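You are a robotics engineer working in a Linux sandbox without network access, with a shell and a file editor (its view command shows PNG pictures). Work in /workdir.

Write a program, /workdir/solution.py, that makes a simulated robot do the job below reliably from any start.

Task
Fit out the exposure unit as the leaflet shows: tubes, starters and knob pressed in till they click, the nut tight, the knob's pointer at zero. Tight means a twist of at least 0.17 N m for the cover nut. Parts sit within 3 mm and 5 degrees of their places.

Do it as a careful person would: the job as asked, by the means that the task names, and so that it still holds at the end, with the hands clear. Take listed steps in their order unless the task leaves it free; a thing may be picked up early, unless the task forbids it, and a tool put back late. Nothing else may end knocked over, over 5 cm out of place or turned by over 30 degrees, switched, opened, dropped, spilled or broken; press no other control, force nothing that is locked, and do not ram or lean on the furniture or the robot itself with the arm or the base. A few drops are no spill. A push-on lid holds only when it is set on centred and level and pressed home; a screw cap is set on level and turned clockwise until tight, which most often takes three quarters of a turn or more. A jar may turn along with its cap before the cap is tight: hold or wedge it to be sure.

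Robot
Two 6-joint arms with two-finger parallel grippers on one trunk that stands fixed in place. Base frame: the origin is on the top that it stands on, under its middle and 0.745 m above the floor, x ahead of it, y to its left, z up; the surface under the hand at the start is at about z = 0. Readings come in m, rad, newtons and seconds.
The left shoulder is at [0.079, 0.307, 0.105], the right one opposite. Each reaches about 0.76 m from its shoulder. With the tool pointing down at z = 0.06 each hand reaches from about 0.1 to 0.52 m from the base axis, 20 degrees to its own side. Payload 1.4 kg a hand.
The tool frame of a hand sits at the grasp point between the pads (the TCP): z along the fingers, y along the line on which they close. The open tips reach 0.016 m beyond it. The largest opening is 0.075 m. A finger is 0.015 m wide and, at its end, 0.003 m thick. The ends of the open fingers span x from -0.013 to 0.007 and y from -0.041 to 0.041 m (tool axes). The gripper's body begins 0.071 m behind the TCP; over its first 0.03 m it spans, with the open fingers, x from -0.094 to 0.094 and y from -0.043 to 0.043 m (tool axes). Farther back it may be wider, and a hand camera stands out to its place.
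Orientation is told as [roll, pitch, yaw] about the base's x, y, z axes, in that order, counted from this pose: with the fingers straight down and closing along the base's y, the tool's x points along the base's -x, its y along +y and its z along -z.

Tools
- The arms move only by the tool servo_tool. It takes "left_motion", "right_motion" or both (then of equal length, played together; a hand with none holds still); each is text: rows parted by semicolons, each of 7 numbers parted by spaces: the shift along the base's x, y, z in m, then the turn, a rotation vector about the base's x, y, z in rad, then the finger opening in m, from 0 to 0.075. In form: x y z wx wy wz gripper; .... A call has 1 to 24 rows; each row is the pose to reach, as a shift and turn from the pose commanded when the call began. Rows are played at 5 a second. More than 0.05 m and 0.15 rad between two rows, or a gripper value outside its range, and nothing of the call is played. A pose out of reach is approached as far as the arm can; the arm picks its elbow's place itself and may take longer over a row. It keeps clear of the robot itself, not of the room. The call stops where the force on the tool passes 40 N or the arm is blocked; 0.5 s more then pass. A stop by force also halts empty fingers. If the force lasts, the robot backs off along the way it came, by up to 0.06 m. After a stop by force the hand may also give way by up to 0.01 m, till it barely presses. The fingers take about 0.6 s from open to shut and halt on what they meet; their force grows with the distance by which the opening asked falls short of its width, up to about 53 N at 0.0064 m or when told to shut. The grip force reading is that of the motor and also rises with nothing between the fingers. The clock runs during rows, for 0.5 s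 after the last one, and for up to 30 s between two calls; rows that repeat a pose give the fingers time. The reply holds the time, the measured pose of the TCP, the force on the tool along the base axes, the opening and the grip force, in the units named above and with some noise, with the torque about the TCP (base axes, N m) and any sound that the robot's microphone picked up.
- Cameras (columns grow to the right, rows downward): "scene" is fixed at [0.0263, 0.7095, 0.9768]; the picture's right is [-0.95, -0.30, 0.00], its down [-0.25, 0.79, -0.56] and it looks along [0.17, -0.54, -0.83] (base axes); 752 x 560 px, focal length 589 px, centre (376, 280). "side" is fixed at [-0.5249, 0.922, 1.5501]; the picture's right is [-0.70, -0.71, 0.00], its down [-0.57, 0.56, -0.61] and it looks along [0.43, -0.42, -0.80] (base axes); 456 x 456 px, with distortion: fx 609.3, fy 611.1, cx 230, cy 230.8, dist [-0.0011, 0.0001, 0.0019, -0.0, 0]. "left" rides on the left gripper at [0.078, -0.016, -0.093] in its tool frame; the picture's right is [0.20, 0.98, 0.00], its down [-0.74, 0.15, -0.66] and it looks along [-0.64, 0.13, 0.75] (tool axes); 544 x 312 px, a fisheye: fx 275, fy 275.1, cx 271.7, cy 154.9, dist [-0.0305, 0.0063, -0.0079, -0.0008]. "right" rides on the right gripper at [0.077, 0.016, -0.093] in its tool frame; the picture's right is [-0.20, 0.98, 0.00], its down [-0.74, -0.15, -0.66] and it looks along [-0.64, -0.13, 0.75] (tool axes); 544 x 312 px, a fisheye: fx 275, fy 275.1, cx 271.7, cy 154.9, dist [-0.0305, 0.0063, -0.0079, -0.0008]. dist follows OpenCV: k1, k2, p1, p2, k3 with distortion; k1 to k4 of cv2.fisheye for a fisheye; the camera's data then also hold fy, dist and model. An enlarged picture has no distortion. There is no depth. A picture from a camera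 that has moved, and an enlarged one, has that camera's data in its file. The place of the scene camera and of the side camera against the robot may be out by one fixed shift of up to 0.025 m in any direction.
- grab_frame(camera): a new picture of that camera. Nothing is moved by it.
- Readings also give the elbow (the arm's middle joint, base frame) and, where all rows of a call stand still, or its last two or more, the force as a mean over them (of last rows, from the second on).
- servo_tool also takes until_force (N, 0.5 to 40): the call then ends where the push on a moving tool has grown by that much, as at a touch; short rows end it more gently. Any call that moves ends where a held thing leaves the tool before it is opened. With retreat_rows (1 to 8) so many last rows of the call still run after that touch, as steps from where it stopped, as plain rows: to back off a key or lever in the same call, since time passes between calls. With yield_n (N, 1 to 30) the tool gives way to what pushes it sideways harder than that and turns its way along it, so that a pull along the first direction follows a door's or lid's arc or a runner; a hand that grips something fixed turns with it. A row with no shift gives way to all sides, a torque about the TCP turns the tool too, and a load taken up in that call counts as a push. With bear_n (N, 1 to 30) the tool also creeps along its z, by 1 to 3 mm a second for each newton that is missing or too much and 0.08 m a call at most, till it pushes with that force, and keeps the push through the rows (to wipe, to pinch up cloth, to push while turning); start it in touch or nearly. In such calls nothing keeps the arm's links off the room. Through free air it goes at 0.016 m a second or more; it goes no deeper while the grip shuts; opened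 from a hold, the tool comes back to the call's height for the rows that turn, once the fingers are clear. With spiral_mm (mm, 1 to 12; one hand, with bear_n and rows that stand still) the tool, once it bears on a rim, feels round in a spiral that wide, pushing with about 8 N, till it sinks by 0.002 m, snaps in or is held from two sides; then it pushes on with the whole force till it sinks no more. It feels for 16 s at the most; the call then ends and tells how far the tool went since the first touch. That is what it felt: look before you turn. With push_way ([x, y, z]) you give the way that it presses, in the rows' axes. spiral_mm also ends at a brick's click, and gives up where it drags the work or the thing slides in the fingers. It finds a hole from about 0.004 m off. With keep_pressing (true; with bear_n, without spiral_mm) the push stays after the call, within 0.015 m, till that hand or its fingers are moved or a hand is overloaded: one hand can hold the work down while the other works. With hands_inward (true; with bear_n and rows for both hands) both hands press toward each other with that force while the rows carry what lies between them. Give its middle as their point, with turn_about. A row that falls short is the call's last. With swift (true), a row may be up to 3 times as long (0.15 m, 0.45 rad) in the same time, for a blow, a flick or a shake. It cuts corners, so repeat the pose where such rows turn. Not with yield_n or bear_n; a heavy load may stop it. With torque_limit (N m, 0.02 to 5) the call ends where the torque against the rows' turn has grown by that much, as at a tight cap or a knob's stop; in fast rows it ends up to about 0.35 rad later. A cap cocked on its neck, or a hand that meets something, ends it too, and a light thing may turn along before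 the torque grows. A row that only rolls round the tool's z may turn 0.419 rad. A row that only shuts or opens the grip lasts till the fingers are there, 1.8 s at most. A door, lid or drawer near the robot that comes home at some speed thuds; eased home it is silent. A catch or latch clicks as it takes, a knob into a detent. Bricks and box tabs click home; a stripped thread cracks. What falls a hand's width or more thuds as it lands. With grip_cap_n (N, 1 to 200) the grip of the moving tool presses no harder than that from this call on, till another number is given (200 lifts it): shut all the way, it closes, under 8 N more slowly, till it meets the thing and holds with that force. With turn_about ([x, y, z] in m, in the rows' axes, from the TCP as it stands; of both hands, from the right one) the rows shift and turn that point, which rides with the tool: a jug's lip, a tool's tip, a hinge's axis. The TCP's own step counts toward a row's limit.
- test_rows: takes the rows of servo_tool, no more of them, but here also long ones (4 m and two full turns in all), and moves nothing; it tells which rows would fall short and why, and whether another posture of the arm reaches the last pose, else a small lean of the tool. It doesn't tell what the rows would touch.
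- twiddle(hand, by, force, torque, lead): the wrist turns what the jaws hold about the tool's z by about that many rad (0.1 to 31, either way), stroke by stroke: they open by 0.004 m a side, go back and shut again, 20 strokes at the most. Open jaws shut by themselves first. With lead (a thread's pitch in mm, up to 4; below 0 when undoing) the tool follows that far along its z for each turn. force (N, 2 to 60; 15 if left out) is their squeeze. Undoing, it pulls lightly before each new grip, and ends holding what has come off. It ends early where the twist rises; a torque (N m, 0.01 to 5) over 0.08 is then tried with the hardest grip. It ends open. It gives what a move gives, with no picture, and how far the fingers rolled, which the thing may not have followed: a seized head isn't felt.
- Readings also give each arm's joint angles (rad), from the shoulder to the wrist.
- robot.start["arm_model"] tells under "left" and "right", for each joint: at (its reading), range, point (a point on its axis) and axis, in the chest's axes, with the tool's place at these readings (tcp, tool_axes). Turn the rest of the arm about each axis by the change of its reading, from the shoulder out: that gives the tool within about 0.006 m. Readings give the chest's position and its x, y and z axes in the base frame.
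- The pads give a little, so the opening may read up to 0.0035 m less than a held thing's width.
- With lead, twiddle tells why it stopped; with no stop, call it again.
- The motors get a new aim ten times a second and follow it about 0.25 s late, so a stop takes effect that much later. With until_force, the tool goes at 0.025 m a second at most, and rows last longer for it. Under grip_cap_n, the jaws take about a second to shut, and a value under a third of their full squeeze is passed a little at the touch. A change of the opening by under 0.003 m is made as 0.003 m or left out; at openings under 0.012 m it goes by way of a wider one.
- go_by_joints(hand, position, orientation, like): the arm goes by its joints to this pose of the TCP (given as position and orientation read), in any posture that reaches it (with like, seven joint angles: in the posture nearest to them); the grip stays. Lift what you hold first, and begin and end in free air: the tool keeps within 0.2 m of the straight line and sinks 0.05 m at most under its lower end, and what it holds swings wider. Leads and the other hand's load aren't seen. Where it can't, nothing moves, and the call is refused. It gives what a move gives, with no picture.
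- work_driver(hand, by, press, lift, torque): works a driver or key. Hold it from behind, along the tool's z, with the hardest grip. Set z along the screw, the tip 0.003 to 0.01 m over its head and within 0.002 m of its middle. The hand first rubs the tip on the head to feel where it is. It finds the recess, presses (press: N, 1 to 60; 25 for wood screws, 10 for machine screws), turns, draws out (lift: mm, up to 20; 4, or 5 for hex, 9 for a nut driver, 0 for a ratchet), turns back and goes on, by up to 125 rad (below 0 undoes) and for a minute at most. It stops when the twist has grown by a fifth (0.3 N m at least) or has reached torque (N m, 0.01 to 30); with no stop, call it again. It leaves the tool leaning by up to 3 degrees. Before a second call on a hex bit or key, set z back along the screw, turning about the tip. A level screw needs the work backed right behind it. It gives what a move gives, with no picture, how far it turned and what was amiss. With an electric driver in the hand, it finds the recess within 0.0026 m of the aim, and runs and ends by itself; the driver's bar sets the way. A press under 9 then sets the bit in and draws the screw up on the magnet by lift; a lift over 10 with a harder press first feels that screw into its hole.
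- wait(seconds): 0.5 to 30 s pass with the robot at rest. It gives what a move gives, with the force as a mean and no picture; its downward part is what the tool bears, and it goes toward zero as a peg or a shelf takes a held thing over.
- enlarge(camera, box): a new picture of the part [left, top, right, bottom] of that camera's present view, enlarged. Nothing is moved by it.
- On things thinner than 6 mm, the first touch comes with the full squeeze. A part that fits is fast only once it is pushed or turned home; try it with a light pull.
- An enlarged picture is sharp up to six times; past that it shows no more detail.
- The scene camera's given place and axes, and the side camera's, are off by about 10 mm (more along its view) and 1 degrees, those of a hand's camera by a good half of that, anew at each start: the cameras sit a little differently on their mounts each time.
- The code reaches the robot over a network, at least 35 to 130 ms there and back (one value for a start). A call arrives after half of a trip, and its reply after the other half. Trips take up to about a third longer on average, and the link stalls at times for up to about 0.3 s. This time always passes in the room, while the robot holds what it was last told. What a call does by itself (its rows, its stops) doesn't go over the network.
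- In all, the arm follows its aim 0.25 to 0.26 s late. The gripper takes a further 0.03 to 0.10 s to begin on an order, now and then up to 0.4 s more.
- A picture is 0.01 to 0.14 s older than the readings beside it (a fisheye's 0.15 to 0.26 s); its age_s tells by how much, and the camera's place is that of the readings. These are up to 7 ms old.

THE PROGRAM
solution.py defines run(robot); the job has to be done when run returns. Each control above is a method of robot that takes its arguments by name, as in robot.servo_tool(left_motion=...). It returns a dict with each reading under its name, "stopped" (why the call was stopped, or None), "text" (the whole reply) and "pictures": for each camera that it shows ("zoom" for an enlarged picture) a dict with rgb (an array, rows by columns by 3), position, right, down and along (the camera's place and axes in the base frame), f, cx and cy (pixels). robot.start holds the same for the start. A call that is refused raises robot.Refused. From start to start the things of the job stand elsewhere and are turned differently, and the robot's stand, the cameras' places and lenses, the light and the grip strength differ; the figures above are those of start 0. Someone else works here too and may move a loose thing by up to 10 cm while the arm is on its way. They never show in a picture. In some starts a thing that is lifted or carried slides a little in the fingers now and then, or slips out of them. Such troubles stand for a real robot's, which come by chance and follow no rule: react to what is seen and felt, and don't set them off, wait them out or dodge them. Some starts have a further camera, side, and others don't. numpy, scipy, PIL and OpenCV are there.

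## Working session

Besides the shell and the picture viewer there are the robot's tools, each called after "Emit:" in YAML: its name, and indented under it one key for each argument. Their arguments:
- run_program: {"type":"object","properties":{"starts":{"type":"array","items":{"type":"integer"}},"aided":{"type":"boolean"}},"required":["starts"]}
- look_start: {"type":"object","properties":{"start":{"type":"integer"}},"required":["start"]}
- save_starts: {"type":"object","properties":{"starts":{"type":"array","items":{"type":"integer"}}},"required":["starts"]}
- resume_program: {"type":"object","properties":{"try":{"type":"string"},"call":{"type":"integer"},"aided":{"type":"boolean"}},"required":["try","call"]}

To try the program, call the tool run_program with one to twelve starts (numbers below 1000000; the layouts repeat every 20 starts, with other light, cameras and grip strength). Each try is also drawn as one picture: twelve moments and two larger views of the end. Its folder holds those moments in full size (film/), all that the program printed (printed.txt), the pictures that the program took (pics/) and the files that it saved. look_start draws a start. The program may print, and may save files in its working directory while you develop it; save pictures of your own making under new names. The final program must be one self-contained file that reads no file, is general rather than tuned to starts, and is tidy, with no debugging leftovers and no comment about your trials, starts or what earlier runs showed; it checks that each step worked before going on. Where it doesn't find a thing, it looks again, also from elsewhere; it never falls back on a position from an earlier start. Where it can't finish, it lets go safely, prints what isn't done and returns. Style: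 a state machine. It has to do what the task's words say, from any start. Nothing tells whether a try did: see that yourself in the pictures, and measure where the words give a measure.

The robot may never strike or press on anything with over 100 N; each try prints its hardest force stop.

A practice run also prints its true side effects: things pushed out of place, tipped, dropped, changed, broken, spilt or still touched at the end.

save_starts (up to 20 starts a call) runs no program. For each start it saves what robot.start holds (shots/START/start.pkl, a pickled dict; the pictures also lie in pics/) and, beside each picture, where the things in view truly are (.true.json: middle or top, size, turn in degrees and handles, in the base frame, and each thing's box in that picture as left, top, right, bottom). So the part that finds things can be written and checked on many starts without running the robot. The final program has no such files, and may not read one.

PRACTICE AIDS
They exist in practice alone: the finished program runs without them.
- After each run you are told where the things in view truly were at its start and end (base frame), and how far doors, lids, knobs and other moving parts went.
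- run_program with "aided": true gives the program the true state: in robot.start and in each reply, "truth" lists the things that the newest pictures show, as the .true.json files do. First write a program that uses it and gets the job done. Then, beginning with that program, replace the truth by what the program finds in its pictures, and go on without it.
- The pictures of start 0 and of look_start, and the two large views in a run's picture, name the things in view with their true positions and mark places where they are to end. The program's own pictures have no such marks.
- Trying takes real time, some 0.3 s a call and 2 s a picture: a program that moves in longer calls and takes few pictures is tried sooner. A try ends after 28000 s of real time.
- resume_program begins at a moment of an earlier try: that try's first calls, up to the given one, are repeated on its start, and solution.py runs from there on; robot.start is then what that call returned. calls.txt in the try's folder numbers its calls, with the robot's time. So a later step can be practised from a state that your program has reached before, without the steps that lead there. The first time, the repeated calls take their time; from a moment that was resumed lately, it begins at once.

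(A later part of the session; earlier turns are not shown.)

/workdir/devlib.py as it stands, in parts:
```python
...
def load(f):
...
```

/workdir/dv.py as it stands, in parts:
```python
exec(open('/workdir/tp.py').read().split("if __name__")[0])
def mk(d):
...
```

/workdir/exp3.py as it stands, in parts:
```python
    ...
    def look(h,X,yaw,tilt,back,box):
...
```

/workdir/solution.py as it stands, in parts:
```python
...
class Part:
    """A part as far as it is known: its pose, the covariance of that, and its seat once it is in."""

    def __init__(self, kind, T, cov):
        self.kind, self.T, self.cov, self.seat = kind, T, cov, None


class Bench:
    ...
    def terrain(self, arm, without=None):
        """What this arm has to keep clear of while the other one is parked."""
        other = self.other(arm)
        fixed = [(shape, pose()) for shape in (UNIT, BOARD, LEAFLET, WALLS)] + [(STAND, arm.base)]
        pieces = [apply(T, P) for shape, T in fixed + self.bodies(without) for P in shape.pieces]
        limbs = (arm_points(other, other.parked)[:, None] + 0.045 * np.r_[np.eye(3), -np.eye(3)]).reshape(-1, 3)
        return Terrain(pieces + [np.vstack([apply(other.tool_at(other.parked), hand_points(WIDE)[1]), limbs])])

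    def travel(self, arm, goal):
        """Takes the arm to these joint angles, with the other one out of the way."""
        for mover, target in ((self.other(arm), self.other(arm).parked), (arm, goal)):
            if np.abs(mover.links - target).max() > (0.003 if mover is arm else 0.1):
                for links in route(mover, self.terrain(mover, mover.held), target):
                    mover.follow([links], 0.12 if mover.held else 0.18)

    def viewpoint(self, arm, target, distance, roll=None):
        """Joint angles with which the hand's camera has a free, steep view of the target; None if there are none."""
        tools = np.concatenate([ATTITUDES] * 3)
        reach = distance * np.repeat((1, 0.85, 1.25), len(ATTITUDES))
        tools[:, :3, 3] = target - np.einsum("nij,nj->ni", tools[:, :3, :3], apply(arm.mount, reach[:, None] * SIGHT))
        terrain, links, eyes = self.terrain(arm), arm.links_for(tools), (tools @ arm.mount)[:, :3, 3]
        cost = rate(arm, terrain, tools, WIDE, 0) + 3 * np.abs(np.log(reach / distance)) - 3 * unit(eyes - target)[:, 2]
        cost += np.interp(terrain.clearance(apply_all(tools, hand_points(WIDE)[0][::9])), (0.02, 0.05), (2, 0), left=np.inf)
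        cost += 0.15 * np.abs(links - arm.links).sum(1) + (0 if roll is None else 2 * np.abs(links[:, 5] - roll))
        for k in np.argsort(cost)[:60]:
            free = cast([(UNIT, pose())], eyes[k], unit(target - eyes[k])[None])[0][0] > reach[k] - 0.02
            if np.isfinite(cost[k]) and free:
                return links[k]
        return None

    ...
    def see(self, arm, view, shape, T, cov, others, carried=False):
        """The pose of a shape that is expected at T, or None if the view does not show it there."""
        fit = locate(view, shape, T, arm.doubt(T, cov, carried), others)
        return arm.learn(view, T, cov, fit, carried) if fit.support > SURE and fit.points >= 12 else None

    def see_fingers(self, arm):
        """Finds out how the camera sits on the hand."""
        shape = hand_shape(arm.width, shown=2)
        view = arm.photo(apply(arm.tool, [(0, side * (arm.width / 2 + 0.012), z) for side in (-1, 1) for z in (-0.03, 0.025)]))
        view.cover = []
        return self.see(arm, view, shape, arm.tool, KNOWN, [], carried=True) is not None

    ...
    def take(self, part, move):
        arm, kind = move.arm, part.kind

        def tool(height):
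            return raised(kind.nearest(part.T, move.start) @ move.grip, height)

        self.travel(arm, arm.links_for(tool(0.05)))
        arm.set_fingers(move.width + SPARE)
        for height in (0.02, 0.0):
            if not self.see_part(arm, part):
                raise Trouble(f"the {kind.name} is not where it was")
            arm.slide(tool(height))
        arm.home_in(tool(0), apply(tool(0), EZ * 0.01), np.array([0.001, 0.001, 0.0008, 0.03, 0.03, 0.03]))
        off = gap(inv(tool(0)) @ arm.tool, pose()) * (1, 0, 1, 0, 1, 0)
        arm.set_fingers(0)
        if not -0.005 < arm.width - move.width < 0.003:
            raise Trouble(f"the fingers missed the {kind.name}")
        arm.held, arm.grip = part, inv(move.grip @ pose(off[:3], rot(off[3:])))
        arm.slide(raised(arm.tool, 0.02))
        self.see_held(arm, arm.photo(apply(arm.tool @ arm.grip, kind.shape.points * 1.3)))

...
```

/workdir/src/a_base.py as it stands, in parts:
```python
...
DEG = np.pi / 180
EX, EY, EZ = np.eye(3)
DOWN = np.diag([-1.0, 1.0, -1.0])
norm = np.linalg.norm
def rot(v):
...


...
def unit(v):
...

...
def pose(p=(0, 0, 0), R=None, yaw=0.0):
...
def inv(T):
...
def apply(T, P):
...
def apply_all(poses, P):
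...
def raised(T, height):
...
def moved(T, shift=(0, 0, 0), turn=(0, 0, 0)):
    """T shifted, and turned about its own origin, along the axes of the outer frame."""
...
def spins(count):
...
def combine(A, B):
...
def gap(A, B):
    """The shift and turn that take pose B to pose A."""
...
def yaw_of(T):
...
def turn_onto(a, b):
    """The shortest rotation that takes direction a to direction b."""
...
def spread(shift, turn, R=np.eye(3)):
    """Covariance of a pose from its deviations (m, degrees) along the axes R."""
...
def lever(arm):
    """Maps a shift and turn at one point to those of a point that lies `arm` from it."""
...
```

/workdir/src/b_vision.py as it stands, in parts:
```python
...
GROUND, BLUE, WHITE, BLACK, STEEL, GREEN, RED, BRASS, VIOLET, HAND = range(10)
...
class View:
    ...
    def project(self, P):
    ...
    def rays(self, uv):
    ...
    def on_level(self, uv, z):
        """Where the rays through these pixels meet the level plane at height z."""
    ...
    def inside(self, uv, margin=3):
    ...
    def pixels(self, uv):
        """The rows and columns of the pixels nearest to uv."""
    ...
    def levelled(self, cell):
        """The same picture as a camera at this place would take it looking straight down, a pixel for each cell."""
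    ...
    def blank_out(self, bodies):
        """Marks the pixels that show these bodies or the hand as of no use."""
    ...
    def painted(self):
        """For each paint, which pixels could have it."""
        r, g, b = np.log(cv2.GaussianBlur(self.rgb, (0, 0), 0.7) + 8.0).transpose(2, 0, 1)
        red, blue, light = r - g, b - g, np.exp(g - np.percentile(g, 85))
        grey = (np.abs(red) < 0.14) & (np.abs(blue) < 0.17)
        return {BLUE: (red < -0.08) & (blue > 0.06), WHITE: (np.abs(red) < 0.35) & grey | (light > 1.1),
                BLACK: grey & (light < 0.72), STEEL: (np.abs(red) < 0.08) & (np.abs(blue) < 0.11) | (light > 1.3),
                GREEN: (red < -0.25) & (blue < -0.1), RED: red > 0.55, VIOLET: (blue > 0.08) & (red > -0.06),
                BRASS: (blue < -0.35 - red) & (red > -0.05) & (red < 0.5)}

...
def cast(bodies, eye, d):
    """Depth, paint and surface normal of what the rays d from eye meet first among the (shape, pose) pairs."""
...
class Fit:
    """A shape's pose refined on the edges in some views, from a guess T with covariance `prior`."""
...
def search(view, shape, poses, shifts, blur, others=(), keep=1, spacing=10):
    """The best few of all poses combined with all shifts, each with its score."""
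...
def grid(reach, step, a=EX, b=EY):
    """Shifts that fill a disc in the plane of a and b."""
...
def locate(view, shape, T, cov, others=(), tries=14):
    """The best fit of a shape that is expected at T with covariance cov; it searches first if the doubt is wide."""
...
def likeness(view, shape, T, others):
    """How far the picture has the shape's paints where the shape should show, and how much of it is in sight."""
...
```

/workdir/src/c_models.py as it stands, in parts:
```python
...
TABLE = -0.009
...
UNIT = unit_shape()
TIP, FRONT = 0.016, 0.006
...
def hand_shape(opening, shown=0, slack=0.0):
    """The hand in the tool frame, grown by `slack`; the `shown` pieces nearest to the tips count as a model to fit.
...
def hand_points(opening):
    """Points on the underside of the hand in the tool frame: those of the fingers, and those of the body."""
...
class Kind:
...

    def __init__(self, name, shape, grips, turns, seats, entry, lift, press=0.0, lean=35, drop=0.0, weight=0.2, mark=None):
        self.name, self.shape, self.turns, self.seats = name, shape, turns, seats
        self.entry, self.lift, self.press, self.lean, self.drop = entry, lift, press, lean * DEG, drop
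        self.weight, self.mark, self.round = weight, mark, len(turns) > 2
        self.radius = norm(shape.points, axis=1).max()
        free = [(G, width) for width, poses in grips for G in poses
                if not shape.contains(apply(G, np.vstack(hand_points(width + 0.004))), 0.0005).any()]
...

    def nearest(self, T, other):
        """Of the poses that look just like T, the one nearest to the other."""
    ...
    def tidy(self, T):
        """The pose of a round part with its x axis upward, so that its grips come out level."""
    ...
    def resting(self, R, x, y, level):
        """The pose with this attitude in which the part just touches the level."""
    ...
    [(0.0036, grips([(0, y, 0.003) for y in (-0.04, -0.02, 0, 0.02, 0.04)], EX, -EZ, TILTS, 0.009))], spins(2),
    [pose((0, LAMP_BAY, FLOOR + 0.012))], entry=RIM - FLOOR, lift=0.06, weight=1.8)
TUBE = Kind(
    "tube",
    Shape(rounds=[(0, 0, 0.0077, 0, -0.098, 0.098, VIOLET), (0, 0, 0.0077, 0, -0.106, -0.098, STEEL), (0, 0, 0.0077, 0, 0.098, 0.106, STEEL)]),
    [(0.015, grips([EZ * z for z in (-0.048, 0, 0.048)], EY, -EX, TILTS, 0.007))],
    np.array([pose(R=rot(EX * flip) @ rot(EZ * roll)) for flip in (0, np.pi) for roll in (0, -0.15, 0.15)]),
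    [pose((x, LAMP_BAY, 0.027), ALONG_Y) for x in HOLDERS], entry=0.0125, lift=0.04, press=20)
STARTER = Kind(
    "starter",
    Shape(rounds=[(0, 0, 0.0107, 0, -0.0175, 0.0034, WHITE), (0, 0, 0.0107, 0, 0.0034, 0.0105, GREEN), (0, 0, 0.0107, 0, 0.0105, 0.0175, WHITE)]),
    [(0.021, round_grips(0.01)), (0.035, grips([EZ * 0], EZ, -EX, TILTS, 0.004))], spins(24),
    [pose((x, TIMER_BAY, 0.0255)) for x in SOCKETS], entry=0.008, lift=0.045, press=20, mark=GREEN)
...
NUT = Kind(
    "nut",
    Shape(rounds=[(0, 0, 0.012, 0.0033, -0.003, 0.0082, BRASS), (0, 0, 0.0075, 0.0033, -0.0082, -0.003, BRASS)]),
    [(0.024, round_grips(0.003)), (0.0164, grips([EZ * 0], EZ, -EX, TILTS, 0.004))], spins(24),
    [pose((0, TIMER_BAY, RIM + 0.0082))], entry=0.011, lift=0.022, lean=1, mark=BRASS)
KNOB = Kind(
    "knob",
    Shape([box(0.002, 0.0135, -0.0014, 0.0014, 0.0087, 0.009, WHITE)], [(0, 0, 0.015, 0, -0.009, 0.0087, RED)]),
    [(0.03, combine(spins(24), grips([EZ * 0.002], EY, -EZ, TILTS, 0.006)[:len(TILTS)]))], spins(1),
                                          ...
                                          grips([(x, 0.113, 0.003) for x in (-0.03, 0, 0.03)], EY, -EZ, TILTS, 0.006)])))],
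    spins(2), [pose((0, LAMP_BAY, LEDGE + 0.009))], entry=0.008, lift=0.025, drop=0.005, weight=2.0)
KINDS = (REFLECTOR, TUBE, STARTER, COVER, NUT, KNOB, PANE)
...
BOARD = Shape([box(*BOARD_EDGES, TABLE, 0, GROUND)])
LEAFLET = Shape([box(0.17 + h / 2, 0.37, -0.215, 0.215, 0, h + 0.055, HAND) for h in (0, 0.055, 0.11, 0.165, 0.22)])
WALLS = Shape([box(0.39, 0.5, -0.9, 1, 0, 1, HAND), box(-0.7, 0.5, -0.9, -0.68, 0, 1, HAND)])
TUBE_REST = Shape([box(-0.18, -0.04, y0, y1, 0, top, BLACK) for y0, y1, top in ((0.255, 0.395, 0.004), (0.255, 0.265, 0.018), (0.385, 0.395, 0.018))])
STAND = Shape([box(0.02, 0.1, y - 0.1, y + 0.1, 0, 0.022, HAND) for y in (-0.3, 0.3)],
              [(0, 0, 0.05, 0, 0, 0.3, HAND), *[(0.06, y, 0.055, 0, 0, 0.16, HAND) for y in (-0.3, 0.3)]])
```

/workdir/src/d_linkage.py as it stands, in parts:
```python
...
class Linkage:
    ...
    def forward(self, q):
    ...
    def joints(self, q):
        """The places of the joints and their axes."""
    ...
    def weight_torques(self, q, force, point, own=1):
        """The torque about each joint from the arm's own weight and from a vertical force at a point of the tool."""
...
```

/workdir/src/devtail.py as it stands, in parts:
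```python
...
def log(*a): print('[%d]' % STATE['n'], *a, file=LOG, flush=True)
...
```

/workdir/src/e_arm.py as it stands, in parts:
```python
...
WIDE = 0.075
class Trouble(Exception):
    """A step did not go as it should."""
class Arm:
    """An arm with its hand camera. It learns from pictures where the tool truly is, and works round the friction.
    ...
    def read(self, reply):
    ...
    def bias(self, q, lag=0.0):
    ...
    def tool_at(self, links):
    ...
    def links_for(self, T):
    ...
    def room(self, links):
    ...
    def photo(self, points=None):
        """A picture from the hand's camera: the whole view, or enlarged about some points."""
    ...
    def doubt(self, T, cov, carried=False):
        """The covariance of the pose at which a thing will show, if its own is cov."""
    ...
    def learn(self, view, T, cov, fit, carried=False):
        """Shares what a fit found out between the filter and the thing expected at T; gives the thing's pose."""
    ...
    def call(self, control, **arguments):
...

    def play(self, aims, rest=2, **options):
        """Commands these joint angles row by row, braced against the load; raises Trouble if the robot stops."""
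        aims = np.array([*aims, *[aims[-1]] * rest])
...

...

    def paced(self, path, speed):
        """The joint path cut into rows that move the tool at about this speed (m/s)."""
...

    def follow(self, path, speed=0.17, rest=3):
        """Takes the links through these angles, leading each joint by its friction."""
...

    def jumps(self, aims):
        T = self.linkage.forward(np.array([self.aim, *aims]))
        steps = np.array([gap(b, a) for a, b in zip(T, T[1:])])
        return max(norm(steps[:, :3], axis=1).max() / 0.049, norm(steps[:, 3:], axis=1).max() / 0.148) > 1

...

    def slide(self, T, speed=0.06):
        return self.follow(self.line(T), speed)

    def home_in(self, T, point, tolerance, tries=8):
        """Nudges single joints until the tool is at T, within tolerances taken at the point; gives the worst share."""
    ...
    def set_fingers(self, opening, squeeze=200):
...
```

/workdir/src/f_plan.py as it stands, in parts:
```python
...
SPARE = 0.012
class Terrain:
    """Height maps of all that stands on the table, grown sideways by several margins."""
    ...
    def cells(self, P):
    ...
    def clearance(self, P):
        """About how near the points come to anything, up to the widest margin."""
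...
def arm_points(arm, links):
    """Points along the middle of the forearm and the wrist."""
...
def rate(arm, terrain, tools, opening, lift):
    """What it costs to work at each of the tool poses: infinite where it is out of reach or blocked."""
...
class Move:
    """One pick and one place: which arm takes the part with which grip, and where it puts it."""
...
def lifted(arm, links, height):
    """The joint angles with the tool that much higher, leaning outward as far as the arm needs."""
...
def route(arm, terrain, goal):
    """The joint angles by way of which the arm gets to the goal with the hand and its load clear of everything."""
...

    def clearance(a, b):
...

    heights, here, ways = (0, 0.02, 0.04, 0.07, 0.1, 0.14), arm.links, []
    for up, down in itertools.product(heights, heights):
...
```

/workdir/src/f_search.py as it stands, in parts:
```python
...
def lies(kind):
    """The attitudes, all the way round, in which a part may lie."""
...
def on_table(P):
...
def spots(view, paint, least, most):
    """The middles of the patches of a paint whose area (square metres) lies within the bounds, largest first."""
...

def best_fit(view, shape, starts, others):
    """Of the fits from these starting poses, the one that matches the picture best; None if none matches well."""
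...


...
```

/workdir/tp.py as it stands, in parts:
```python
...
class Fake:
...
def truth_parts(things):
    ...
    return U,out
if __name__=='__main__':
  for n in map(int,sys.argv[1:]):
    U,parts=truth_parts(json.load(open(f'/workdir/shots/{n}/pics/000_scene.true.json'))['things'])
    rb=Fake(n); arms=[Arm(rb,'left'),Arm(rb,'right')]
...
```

```bash
cd /workdir; python3 - <<'EOF'
p='src/c_models.py'; s=open(p).read()
s=s.replace("(0, 0, 0.0107, 0, -0.0175, 0.0034, WHITE), (0, 0, 0.0107, 0, 0.0034, 0.0105, GREEN), (0, 0, 0.0107, 0, 0.0105, 0.0175, WHITE)",
 "(0, 0, 0.01065, 0, -0.017, 0.0027, WHITE), (0, 0, 0.01065, 0, 0.0027, 0.0096, GREEN), (0, 0, 0.01065, 0, 0.0096, 0.017, WHITE)")
s=s.replace("(0, 0, 0.012, 0.0033, -0.003, 0.0082, BRASS), (0, 0, 0.0075, 0.0033, -0.0082, -0.003, BRASS)","(0, 0, 0.0118, 0.0033, -0.003, 0.008, BRASS), (0, 0, 0.0075, 0.0033, -0.008, -0.003, BRASS)")
s=s.replace("RIM + 0.0082","RIM + 0.008")
s=s.replace("(0, 0, 0.015, 0, -0.009, 0.0087, RED)","(0, 0, 0.0148, 0, -0.009, 0.0087, RED)")
s=s.replace("weight=0.2, mark=None):","weight=0.2, mark=None, guides=()):")
s=s.replace("self.weight, self.mark, self.round = weight, mark, len(turns) > 2","self.weight, self.mark, self.guides, self.round = weight, mark, guides, len(turns) > 2")
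s=s.replace("lift=0.06, weight=1.8)","lift=0.07, weight=1.8, guides=[(0.049, EX, 0.0065), (0.026, EY, 0.0055)])")
s=s.replace("entry=0.0125, lift=0.04, press=20)","entry=0.0125, lift=0.04, press=20, guides=[(0.0125, EY, 0.004)])")
s=s.replace("entry=0.008, lift=0.025, drop=0.005, weight=2.0)","entry=0.008, lift=0.03, drop=0.004, weight=2.0, guides=[(0.008, EX + EY, 0.003)])")
open(p,'w').write(s)

p='src/b_vision.py'; s=open(p).read()
s=s.replace("WHITE: (np.abs(red) < 0.35) & grey | (light > 1.1),","WHITE: (red > -0.2) & (red < 0.4) & (np.abs(blue) < 0.2),")
open(p,'w').write(s)

p='src/f_search.py'; s=open(p).read()
a=s.index('def best_fit'); 
s=s[:a]+'''def best_fit(view, shape, starts, others, least):
    """Of the fits from these starting poses, the one that matches best; None if its support, its likeness or the share
    of it that is in sight is under the least."""
    rated = []
    for T in starts:
        fit = Fit([view], shape, T, spread(0.008, (6, 6, 8)), others, widths=(8, 5, 3, 2, 1.5, 1))
        alike, shown = likeness(view, shape, fit.T, others)
        if np.all(np.array([fit.support, alike, shown]) > least):
            rated.append((fit.support + alike + 0.1 * fit.T[2, 2], fit))
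    return max(rated, key=lambda entry: entry[0])[1] if rated else None


def find_unit(view):
    """The unit, anywhere in the view."""
    view.blank_out([])
    top = view.levelled(0.003)
    for uv in spots(view, BLUE, 0.008, 0.3)[:2]:
        starts = pose(view.on_level(uv, 0.04) * (1, 1, 0)) @ spins(60)
        found = search(top, UNIT, starts, grid(0.11, 0.008), 2, keep=6, spacing=7)
        fit = best_fit(view, UNIT, [T for _, T in found], [], (0.5, 0.5, 0.4))
        if fit:
            return fit
    return None


def find_large(view, kind, level, others):
    """A large part, anywhere in the view."""
    top, found = view.levelled(0.003), []
    tile = np.array([(x, y, 0) for x in np.arange(-0.1, 0.1, 0.007) for y in np.arange(-0.1, 0.1, 0.007)])
    for middle in view.T[:3, 3] * (1, 1, 0) + grid(0.25, 0.2):
        uv = top.project(middle + tile)
        shifts = tile[on_table(middle + tile) & top.inside(uv) & top.open[top.pixels(uv)]]
        if len(shifts):
            starts = [kind.resting(T[:3, :3], *middle[:2], level) for T in lies(kind)]
            found += search(top, kind.shape, starts, shifts, 1.5, keep=2, spacing=5)
    starts = [T for _, T in sorted(found, key=lambda entry: -entry[0])[:4]]
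    return best_fit(view, kind.shape, starts, others, (0.58, 0.85, 0.8 if kind is TUBE else 0.55))


def find_small(view, kind, place, level, others):
    """A small part, in an enlarged view of its place."""
    starts = np.array([kind.resting(T[:3, :3], *place[:2], level) for T in lies(kind)])
    upright, shifts = starts[:, 2, 2] > 0.5, grid(0.016, 0.0015)
    found = [T for chosen in (upright, ~upright) for _, T in search(view, kind.shape, starts[chosen], shifts, 4, others, 3, 5)]
    return best_fit(view, kind.shape, found, others, (0.5, 0.62, 0.75))


def settled(kind, T, eye, terrain):
    """The pose T, moved along the line of sight until the part rests flat, and its covariance."""
    up = T[2, :3]
    flat = EZ * np.sign(up[2]) if abs(up[2]) > 0.7 else unit(up * (1, 1, 0))
    R = turn_onto(T[:3, :3] @ flat, EZ) @ T[:3, :3]
    levels = terrain.maps[0][terrain.cells(apply(T, kind.shape.points))]
    z = kind.resting(R, 0, 0, levels.max())[2, 3]
    if flat @ up < np.cos(5 * DEG) or abs(z - T[2, 3]) > 0.007 or np.mean(levels == levels.max()) < 0.6:
        return T, spread(0.004, 4)
    return pose(eye + (T[:3, 3] - eye) * (z - eye[2]) / (T[2, 3] - eye[2]), R), spread((0.004, 0.004, 0.001), (1.5, 1.5, 4))
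'''
open(p,'w').write(s)

p='src/e_arm.py'; s=open(p).read()
a=s.index('    def play(self'); b=s.index('    def paced(')
s=s[:a]+'''    def bracing(self, aims):
        return -self.linkage.weight_torques(aims, *self.load.reshape(2, 3), own=0) / self.STIFFNESS

    def play(self, aims, rest=2, **options):
        """Commands these joint angles row by row, braced against the load; raises Trouble if the robot stops."""
        fade = np.r_[np.linspace(1, 0, len(aims) + 1)[1:], np.zeros(rest)]
        aims = np.array([*aims, *[aims[-1]] * rest])
        braces = self.bracing(aims) + fade[:, None] * (self.brace - self.bracing(self.aim))
        for part in np.split(np.arange(len(aims)), range(24, len(aims), 24)):
            start = self.linkage.forward(self.aim + self.brace)
            rows = [(*gap(T, start), self.opening) for T in self.linkage.forward(aims[part] + braces[part])]
            text = "; ".join(" ".join(f"{value:.5f}" for value in row) for row in rows)
            reply = self.call("servo_tool", **{self.name + "_motion": text}, **options)
            self.aim, self.brace = aims[part[-1]].copy(), braces[part[-1]]
            if reply["stopped"]:
                self.aim, self.brace = self.q.copy(), np.zeros(6)
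                raise Trouble(f"the {self.name} arm was stopped: {reply['stopped']}")
        return reply

    def bear(self, push=0.0):
        """Sets the load that the next rows brace against: the held part's weight, less a downward push (N) on it."""
        weight, point = (self.held.kind.weight, self.grip[:3, 3]) if self.held else (0.0, TIP * EZ)
        self.load = np.r_[(push - weight) * EZ, point * (1, self.side, 1)]

    def push(self, force):
        """Bears straight down with this force (N), on something that keeps the tool where it is."""
        before, flex = self.load[2], self.bias(self.q)
        self.bear(force)
        rows = 2 + int(abs(self.load[2] - before) / 3.5)
        return self.play(np.linspace(self.aim, self.aim + flex - self.bias(self.q), rows)[1:])

    def relax(self):
        """Takes all strain out of the joints."""
        self.play(self.paced([self.aim, self.q], 0.1))

'''+s[b:]
a=s.index('    def follow(self'); b=s.index('    def jumps(')
s=s[:a]+'''    def follow(self, rows, free=True):
        """Takes the links through these angles, leading each joint by its friction."""
        at, aim, aims = self.links, self.aim.copy(), []
        way, run = np.where(np.abs(self.aim - self.q) > 0.6 * self.BAND, np.sign(self.aim - self.q), 0), np.zeros(6)
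        for links in rows:
            go = np.abs(links - at) > 0.0012
            turn = go & (np.sign(links - at) != way)
            way = np.where(go, np.sign(links - at), way)
            led = links - self.bias(links, way * self.BAND) + way * self.BAND
            run = np.where(turn, 0, run) + go * np.abs(links - at)
            onward = aim + (links - at) - (self.bias(links) - self.bias(at))
            aim = np.where(turn | (go & (run > 0.05)), led, np.where(go, onward, aim))
            at = np.where(go, links, at)
            aims.append(aim)
        reply = self.play(self.paced([self.aim, *aims], 0.2) if self.jumps(aims) else aims, rest=3)
        self.aim += 0.6 * free * (run > 0.025) * np.clip(self.q + way * self.BAND - self.aim, -0.008, 0.008)
        return reply

    def go(self, links, speed=0.17):
        return self.follow(self.paced([self.links, links], speed))

'''+s[b:]
s=s.replace("norm(steps[:, :3], axis=1).max() / 0.049, norm(steps[:, 3:], axis=1).max() / 0.148","norm(steps[:, :3], axis=1).max() / 0.047, norm(steps[:, 3:], axis=1).max() / 0.14")
s=s.replace('''    def slide(self, T, speed=0.06):
        return self.follow(self.line(T), speed)
''','''    def slide(self, T, speed=0.06, free=True):
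        return self.follow(self.paced([self.links, *self.line(T)], speed), free)

    def grope(self, poses):
        """Goes slowly through poses that may lie a little inside what the held part touches."""
        path = [self.links, *self.links_for(np.array(poses))]
        if self.room(np.array(path[1:])).min() < -0.02:
            raise Trouble(f"the {self.name} arm cannot reach there")
        return self.follow(np.vstack([np.vstack([self.paced([a, b], 0.018), b]) for a, b in zip(path, path[1:])]), free=False)

    def feel(self, force, width):
        """Feels round for a hole under the held part."""
        rows = "; ".join([f"0 0 0 0 0 0 {self.opening}"] * 4)
        reply = self.call("servo_tool", **{self.name + "_motion": rows}, bear_n=force, spiral_mm=width, push_way=[0, 0, -1])
        self.aim, self.brace = self.q.copy(), np.zeros(6)
        return reply
''')
open(p,'w').write(s)
EOF
cat > src/g_skills.py <<'EOF'
# ---------------------------------------------------------------- looking about

KNOWN = np.zeros((6, 6))
SIGHT = unit(np.array([0, -0.25, 1]))
ATTITUDES = combine(spins(24), np.array([pose(R=DOWN @ rot((a * DEG, b * DEG, 0))) for a in range(-30, 31, 15) for b in range(-30, 31, 15)]))
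AROUND = np.r_[np.eye(3), -np.eye(3)]


class Part:
    """A part as far as it is known: its pose, the covariance of that, and its seat once it is in."""

    def __init__(self, kind, T, cov):
        self.kind, self.T, self.cov, self.seat = kind, T, cov, None


class Bench:
    """The two arms and the parts, and the skills to get about and to look."""

    def __init__(self, robot):
        self.robot, self.parts = robot, []
        self.arms = [Arm(robot, "left"), Arm(robot, "right")]

    def bodies(self, without=None):
        return [(UNIT, pose()), (TUBE_REST, pose()), *[(part.kind.shape, part.T) for part in self.parts if part is not without]]

    def other(self, arm):
        return self.arms[arm is self.arms[0]]

    def terrain(self, arm, without=None):
        """What this arm has to keep clear of while the other one is parked."""
        other = self.other(arm)
        fixed = [(shape, pose()) for shape in (BOARD, LEAFLET, WALLS)] + [(STAND, arm.base)]
        pieces = [apply(T, P) for shape, T in fixed + self.bodies(without) for P in shape.pieces]
        limbs = (arm_points(other, other.parked)[:, None] + 0.045 * AROUND).reshape(-1, 3)
        return Terrain(pieces + [np.vstack([apply(other.tool_at(other.parked), hand_points(WIDE)[1]), limbs])])

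    def travel(self, arm, goal):
        """Takes the arm to these joint angles, with the other one out of the way."""
        for mover, target in ((self.other(arm), self.other(arm).parked), (arm, goal)):
            if not np.abs(mover.links - target).max() < (0.003 if mover is arm else 0.1):
                for links in route(mover, self.terrain(mover, mover.held), target):
                    mover.go(links, 0.12 if mover.held else 0.18)

    def viewpoint(self, arm, target, distance, roll=None):
        """The cost and the joint angles of a pose from which the hand's camera has a free, steep view of the target."""
        tools = np.concatenate([ATTITUDES] * 3)
        reach = distance * np.repeat((1, 0.85, 1.25), len(ATTITUDES))
        tools[:, :3, 3] = target - np.einsum("nij,nj->ni", tools[:, :3, :3], apply(arm.mount, reach[:, None] * SIGHT))
        terrain, links, eyes = self.terrain(arm), arm.links_for(tools), (tools @ arm.mount)[:, :3, 3]
        cost = rate(arm, terrain, tools, WIDE, 0) + 3 * np.abs(np.log(reach / distance)) - 5 * unit(eyes - target)[:, 2]
        cost += np.interp(terrain.clearance(apply_all(tools, hand_points(WIDE)[0][::9])), (0.02, 0.05), (2, 0), left=np.inf)
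        cost += 0.1 * np.abs(links - arm.links).sum(1) + (0 if roll is None else 2 * np.abs(links[:, 5] - roll))
        for k in np.argsort(cost)[:60]:
            free = cast([(UNIT, pose())], eyes[k], unit(target - eyes[k])[None])[0][0] > reach[k] - 0.02
            if np.isfinite(cost[k]) and free:
                return cost[k], links[k]
        return np.inf, None

    def look_at(self, target, distance, arms=None, roll=None):
        """Points a hand's camera at the target; gives that arm, or None if neither can."""
        options = [(*self.viewpoint(arm, np.array(target), distance, roll), arm) for arm in arms or self.arms]
        _, links, arm = min(options, key=lambda option: option[0])
        if links is None:
            return None
        if arm.opening < WIDE:
            arm.opening = WIDE if self.terrain(arm).clearance(apply(arm.tool, hand_points(WIDE)[0])) > 0.02 else arm.opening
        self.travel(arm, links)
        if arm.opening < WIDE:
            arm.set_fingers(WIDE)
        return arm

    def see(self, arm, view, shape, T, cov, others, carried=False, alike=0.55):
        """The pose of a shape that is expected at T, or None if the view does not show it there."""
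        fit = locate(view, shape, T, arm.doubt(T, cov, carried), others)
        if fit.support < 0.45 or fit.points < 12 or likeness(view, shape, fit.T, others)[0] < alike:
            return None
        return arm.learn(view, T, cov, fit, carried)

    def see_fingers(self, arm):
        """Finds out how the camera sits on the hand."""
        view = arm.photo(apply(arm.tool, [(0, side * (arm.width / 2 + 0.012), z) for side in (-1, 1) for z in (-0.03, 0.025)]))
        view.cover = []
        return self.see(arm, view, hand_shape(arm.width, shown=2), arm.tool, KNOWN, [], carried=True, alike=0) is not None

    def see_unit(self, arm, view):
        held = [(arm.held.kind.shape, arm.tool @ arm.grip)] if arm.held else []
        return self.see(arm, view, UNIT, pose(), KNOWN, self.bodies(arm.held)[1:] + held, alike=0) is not None

    def see_part(self, arm, part):
        view = arm.photo(apply(part.T, part.kind.shape.points * (1 + 0.012 / part.kind.radius)))
        T = self.see(arm, view, part.kind.shape, part.T, part.cov, self.bodies(part))
        if T is not None:
            part.T, part.cov = T, spread((0.0015, 0.0015, 0.0007), (1, 1, 2))
        return T is not None

    def see_held(self, arm, view):
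        """Finds out how the part sits in the fingers, even if it has slid there."""
        part, T = arm.held, arm.tool @ arm.grip
        about, others = lever(T[:3, 3] - arm.tool[:3, 3]), self.bodies(part)
        for slide, swing in ((0.001, 2.5), (0.005, 10)):
            cov = about @ spread((slide, 0.0003, slide), (1.5, swing, swing if part.kind.round else 1), arm.tool[:3, :3]) @ about.T
            seen = self.see(arm, view, part.kind.shape, T, cov, others, carried=True)
            if seen is not None:
                arm.grip = inv(arm.tool) @ seen
                return True
        return False

    def missing(self):
        return [kind for kind in KINDS if sum(part.kind is kind for part in self.parts) < len(kind.seats)]

    def note(self, arm, kind, fit):
        """Adds a part that was found, unless it is known already."""
        T, cov = settled(kind, fit.T, arm.lens.T[:3, 3], self.terrain(arm))
        fresh = all(norm(T[:3, 3] - part.T[:3, 3]) > 0.014 for part in self.parts if part.kind is kind)
        if fresh and on_table(T[:3, 3]):
            self.parts.append(Part(kind, T, cov))
        return fresh

    def scan(self, arm, levels):
        """Looks for the missing parts from where the arm is; gives the places that deserve a closer look."""
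        view, leads = arm.photo(), []
        furniture = [(LEAFLET, pose()), (STAND, arm.base)]
        for kind in reversed(self.missing()):
            for level in levels if kind.mark is None else ():
                while kind in self.missing():
                    view.blank_out(furniture + self.bodies()[2:] + self.bodies()[:1] * (level == 0))
                    fit = find_large(view, kind, level, self.bodies())
                    if fit is None or not self.note(arm, kind, fit):
                        break
            view.blank_out(furniture + self.bodies()[2:])
            for uv in spots(view, kind.mark, 2.5e-5, 1.5e-3)[:6] if kind.mark else ():
                ray, eye = view.rays(uv), view.T[:3, 3]
                level = max(eye[2] + ray[2] * cast([*self.bodies(), (BOARD, pose())], eye, ray[None])[0][0], TABLE)
                place = view.on_level(uv, level + 0.014)
                known = any(norm(place - part.T[:3, 3]) < 0.016 for part in self.parts if part.kind is kind)
                if kind in self.missing() and on_table(place) and not known:
                    near = norm(place - eye) < 0.42
                    fit = near and find_small(arm.photo(place + 0.036 * AROUND), kind, place, level, self.bodies())
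                    if fit:
                        self.note(arm, kind, fit)
                    else:
                        leads.append((kind, place))
        return leads


# ---------------------------------------------------------------- handling

class Hands(Bench):
    """The skills to take parts and to fit them."""

    def take(self, part, move, trusting):
        arm, kind = move.arm, part.kind

        def tool(height):
            return raised(kind.nearest(part.T, move.start) @ move.grip, height)

        self.travel(arm, arm.links_for(tool(0.05)))
        arm.set_fingers(move.width + SPARE)
        for height in (0.02, 0.0):
            if not self.see_part(arm, part) and not trusting:
                raise Trouble(f"the {kind.name} is not where it was")
            arm.slide(tool(height))
        arm.home_in(tool(0), apply(tool(0), EZ * 0.01), np.array([0.0013, 0.0013, 0.001, 0.03, 0.03, 0.03]), tries=4)
        off = gap(inv(tool(0)) @ arm.tool, pose()) * (1, 0, 1, 0, 1, 0)
        arm.set_fingers(0)
        if not -0.005 < arm.width - move.width < 0.003:
            raise Trouble(f"the fingers missed the {kind.name}")
        arm.held, arm.grip = part, inv(move.grip @ pose(off[:3], rot(off[3:])))
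        arm.bear()
        arm.slide(raised(arm.tool, 0.04))
        self.check_hold(arm, move)

    def check_hold(self, arm, move, points=np.zeros((0, 3))):
        """Makes sure that the part is still held, and how; the picture takes in the points as well."""
        kind = arm.held.kind
        view = arm.photo(np.vstack([apply(arm.tool @ arm.grip, kind.shape.points * (1 + 0.008 / kind.radius)), points]))
        if len(points):
            self.see_unit(arm, view)
        if arm.width < move.width - 0.005 or not self.see_held(arm, view) and kind.weight < 1:
            raise Trouble(f"the {kind.name} has slipped in the fingers")

    def let_go(self, arm):
        part, arm.held = arm.held, None
        part.T, part.cov = arm.tool @ arm.grip, spread((0.003, 0.003, 0.002), 4)
        arm.bear()
        arm.relax()
        arm.set_fingers(min(arm.width + SPARE, WIDE))
        arm.go(lifted(arm, arm.links, 0.045), 0.06)

    def put_down(self, arm, T):
        part, kind = arm.held, arm.held.kind
        self.travel(arm, arm.links_for(raised(T, 0.03) @ inv(arm.grip)))
        self.see_held(arm, arm.photo(apply(arm.tool @ arm.grip, kind.shape.points * 1.4)))
        T = kind.nearest(T, arm.tool @ arm.grip)
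        arm.slide(raised(T, 0.006) @ inv(arm.grip))
        arm.grope([raised(T, -0.002) @ inv(arm.grip)])
        self.let_go(arm)
        R = turn_onto(T[:3, 2], EZ) @ T[:3, :3] if T[2, 2] > 0.8 else T[:3, :3]
        part.T = kind.resting(R, *part.T[:2, 3], apply(T, kind.shape.points)[:, 2].min())
        part.cov = spread((0.004, 0.004, 0.0007), (1, 1, 4))

    def offset(self, arm, seat):
        """How far the held part is from its seat."""
        now = arm.tool @ arm.grip
        return gap(now, arm.held.kind.nearest(seat, now))

    def line_up(self, move, seat):
        """Brings the held part over its seat, just above where it will first touch."""
        arm, kind = move.arm, move.arm.held.kind
        height = kind.entry + (0.012 if kind.guides else 0.003)
        self.travel(arm, arm.links_for(raised(seat, kind.lift) @ inv(arm.grip)))
        self.see_unit(arm, arm.photo())
        corners = (apply(seat, kind.shape.points)[::7, None] + 0.025 * AROUND).reshape(-1, 3)
        turn = 0.0007 / max(kind.radius, 0.025)
        tolerance = np.array([0.0005, 0.0005, 0.0015, 2 * turn, 2 * turn, 0.1 if kind in (STARTER, NUT) else turn])
        for attempt in range(3):
            self.check_hold(arm, move, corners)
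            goal = raised(kind.nearest(seat, arm.tool @ arm.grip), height)
            if attempt == 0:
                arm.slide(goal @ inv(arm.grip))
            elif kind.guides:
                break
            else:
                arm.home_in(goal @ inv(arm.grip), goal[:3, 3], tolerance, tries=4)

    def ease_in(self, arm, seat):
        """Dips one side of the held part past each rim, slides that side against the wall and lowers the other."""
        kind, now = arm.held.kind, arm.tool @ arm.grip
        seat, poses = kind.nearest(seat, now), []
        extent = np.abs(kind.shape.points @ seat[:3, :3].T).max(0)
        for height, axes, dip in kind.guides:
            side = axes * np.where(now[:3, 3] > arm.tool[:3, 3], 1, -1)
            tilt = np.cross(EZ, side * dip / extent)
            steps = [(height + dip * axes.sum() + 0.002, -0.003, tilt), (height, -0.003, tilt), (height, 0.005, tilt),
                     (max(height - dip, kind.drop), 0.005, 0 * tilt)]
            poses += [moved(seat, z * EZ + shift * side, turn) for z, shift, turn in steps]
        poses.append(raised(seat, kind.drop - 0.001))
        arm.grope([T @ inv(arm.grip) for T in poses])

    def insert(self, move):
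        arm, kind = move.arm, move.arm.held.kind
        seat = raised(move.end, -kind.drop)
        self.line_up(move, seat)
        if kind.guides:
            self.ease_in(arm, seat)
        else:
            arm.grope([raised(kind.nearest(seat, arm.tool @ arm.grip), max(kind.entry - 0.008, 0)) @ inv(arm.grip)])
            if self.offset(arm, seat)[2] > kind.entry - 0.003:
                arm.feel(8, 4)
        return self.offset(arm, seat)

    def press_home(self, arm):
        """Presses the held part down until it clicks, and a little more."""
        arm.heard.clear()
        for force in (12, 18, 23, 28, 32):
            clicked = bool({"snap", "click"} & set(arm.heard))
            arm.push(force)
            if clicked:
                break
        arm.push(0)
        return bool({"snap", "click"} & set(arm.heard)) and arm.heard[-1] != "pop"
EOF
cat > src/h_job.py <<'EOF'
# ---------------------------------------------------------------- the job

SWEEP = [(-0.13, -0.27), (-0.11, -0.47), (0.12, -0.41), (0.05, -0.23), (-0.11, 0.33), (0.13, 0.38), (-0.18, 0.0)]
WIDER = [(x, y) for y in np.arange(-0.55, 0.56, 0.22) for x in (-0.25, -0.04, 0.15)]


class Job(Hands):
    """The state machine. Each state is a method that gives the next one."""

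    def set_up(self):
        for arm in self.arms:
            arm.go(arm.parked)
            self.see_fingers(arm)
        for y in (0.15, -0.1, 0.4):
            for arm in self.arms:
                arm.base = pose((-0.35, -y, TABLE))
            arm = self.look_at((0, 0, 0.03), 0.27)
            fit = arm and find_unit(arm.photo())
            if fit:
                for each in self.arms:
                    each.base = inv(pose(fit.T[:3, 3] * (1, 1, 0), yaw=yaw_of(fit.T))) @ each.base
                self.calibrate(arm)
                self.calibrate(self.other(arm))
                return self.survey
        raise Trouble("the unit was not found")

    def calibrate(self, arm):
        seen = 0
        for roll, y in ((0, 0), (1.3, -0.08), (-1.3, -0.08), (0.6, 0.05), (-0.6, -0.04)):
            if seen < 3 and self.look_at((0, y, 0.03), 0.24, [arm], roll):
                seen += self.see_unit(arm, arm.photo())
                self.see_fingers(arm)
        if seen < 2:
            raise Trouble(f"the {arm.name} camera does not show the unit")

    def survey(self, first=()):
        leads = []
        for places, levels in ((first, (0, 0.035)), (SWEEP, (0,)), (leads, (0,)), (WIDER, (0, 0.035))):
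            for place in list(places):
                arm = self.missing() and self.look_at((*place, 0.01), 0.3)
                if arm:
                    leads += [lead[:2] for _, lead in self.scan(arm, levels)]
        if self.missing():
            raise Trouble("not found: " + ", ".join(kind.name for kind in self.missing()))
EOF
python3 - <<'EOF'
p='/workdir/src/f_plan.py'; s=open(p).read()
s=s.replace('''    heights, here, ways =''','''    if not arm.room(goal) > -0.02:
        raise Trouble(f"the {arm.name} arm cannot reach there")
    heights, here, ways =''')
open(p,'w').write(s)
EOF
cat > tr.py <<'EOF'
exec(open('/workdir/tp.py').read().split("if __name__")[0])
for n in map(int,sys.argv[1:]):
    U,parts=truth_parts(json.load(open(f'/workdir/shots/{n}/pics/000_scene.true.json'))['things'])
    b=Job(Fake(n)); b.parts=[Part(k,T,KNOWN) for k,T in parts]
    def put(a,links): a.q=links-a.bias(links); a.q=links-a.bias(a.q); a.aim=a.q.copy()
    for a in b.arms: a.base=pose(-U); put(a,a.parked)
    line='%2d'%n
    for kind in KINDS:
        line+=' | '+kind.name[:3]
        for part in [p for p in b.parts if p.kind is kind]:
            line+=' '
            for step in range(4):
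                try:
                    m=Move(b.arms,[b.terrain(a,part) for a in b.arms],kind,kind.tidy(part.T),[s for s in kind.seats if not any(p.seat is s for p in b.parts)])
                    a=m.arm; put(b.other(a),b.other(a).parked); line+=a.name[0].upper()
                    g=a.links_for(raised(m.start@m.grip,0.05)); w=route(a,b.terrain(a),g)
                    put(a,a.links_for(raised(m.start@m.grip,0.04))); a.held=part; a.grip=inv(m.grip); a.width=m.width
                    g=a.links_for(raised(m.end,kind.lift-kind.drop if m.seat is not None else .03)@m.grip); w=route(a,b.terrain(a,part),g)
                    hi=max(a.tool_at(np.linspace(p,q,9))[:,2,3].max() for p,q in zip([a.links]+w,w))
                    line+='%d'%(hi*100); put(a,g); a.held=None
                except Trouble as e: line+='!!'+str(e)[-14:]; a.held=None; part.T=kind.seats[0]; break
                part.T=m.end
                if m.seat is not None: part.seat=m.seat; part.T=raised(m.end,-kind.drop); break
                if kind.round and m.end[2,2]>0.9: part.T=kind.resting(np.eye(3),*m.end[:2,3],0 if (m.end[0,3]>-0.195 and abs(m.end[1,3])<0.47) else TABLE)
    print(line,flush=True)
EOF
time (python3 tr.py 0 1 2 3 4 5 6 7 8 9 > /tmp/o1 2>&1 & python3 tr.py 10 11 12 13 14 15 16 17 18 19 > /tmp/o2 2>&1; wait; cat /tmp/o1 /tmp/o2)
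```

```text
 0 | ref R!!as no free way | tub L11 L9 L11 L11 | sta R8R12 R13 R15R12 R13R12 | tim R12 | nut R13 | kno R12 | pan L13
 1 | ref R!!as no free way | tub L11 L9 L11 L11 | sta R11R20R12 R7R20R15 R16R15 R5R6R12 | tim R12 | nut R16 | kno R12 | pan L23
 2 | ref !! the reflector | tub L14 L11 L11 L11 | sta L16L15 L16L13 R13R13 R10L18 | tim R12 | nut L16 | kno R12 | pan L!!as no free way
 3 | ref L23 | tub L14 L14 L10 L10 | sta L13L12L18 L12 L12 R16L15 | tim L12 | nut R5R14L16 | kno L11 | pan L22
 4 | ref R12L23 | tub L14 L11 L11 L11 | sta L13L15 R6R8L15 R13R13 R20L15 | tim L12 | nut L11 | kno R16 | pan L16
 5 | ref R9L23 | tub L14 L14 L10 L10 | sta L13L12 L6L15 R7L15 R12L15 | tim L12 | nut R5L13 | kno L12 | pan L!!as no free way
 6 | ref R9L20 | tub L14 L14 L10 L10 | sta R9R10L15 R6R12 R16L12 R7R7L15 | tim L12 | nut L13 | kno L12 | pan L23
 7 | ref R20 | tub L9 L10 L14 L11 | sta R7R16R12 R20R12 R13 R13R14 | tim R12 | nut R16 | kno R12 | pan L23
 8 | ref !! the reflector | tub L14 L11 L11 L11 | sta L13L12 R12 R13 R19L14 | tim R12 | nut L16 | kno R12 | pan L20
 9 | ref R20 | tub L9 L10 L14 L11 | sta L20R12 R12R12R12 R12 R20R12 | tim R12 | nut R11 | kno R12 | pan L23
10 | ref R23 | tub L9 L10 L14 L11 | sta R10R15 R12 R12 R16R14 | tim R12 | nut R11 | kno R12 | pan L23
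11 | ref R9L23 | tub L14 L14 L10 L10 | sta R15L15 R13L12 L12 R10L15 | tim L12 | nut L16 | kno L19 | pan L!!as no free way
12 | ref R20 | tub L11 L9 L11 L11 | sta R16R12 R7R10R15 R13 R20R12 | tim R12 | nut R13 | kno R5R14 | pan L!!as no free way
13 | ref R!!as no free way | tub L11 L9 L11 L11 | sta L16L15 R16R15 R15R15 R10R12 | tim R12 | nut R14 | kno R!!as no free way | pan L!!as no free way
14 | ref R!!as no free way | tub L11 L9 L11 L11 | sta L13L15 R16R12 R13R12 R13R12 | tim R12 | nut R13 | kno R17 | pan L!!as no free way
15 | ref R12L23 | tub L14 L14 L10 L10 | sta L19L18 L12 L12 R19L15 | tim L12 | nut L7L6L13 | kno L12 | pan L16
16 | ref R15L23 | tub L14 L14 L10 L10 | sta L16L12 L12 R10L15 R13L15 | tim L12 | nut L16 | kno R12 | pan L20
17 | ref R12L11 | tub L14 L14 L10 L10 | sta L15L18 L12 R8R8L15 R20L15 | tim L12 | nut L11 | kno L12 | pan L16
18 | ref R!!as no free way | tub L11 L9 L11 L11 | sta R8R6R12 R10R15 R10R15 R13R12 | tim R12 | nut R17 | kno R12 | pan L16
19 | ref R9L19 | tub L14 L14 L10 L10 | sta R8L19L18 R16L12 L12 L14 | tim L12 | nut L7L6L13 | kno L14 | pan L24
real	6m20.138s
user	11m35.999s
sys	0m23.376s
```

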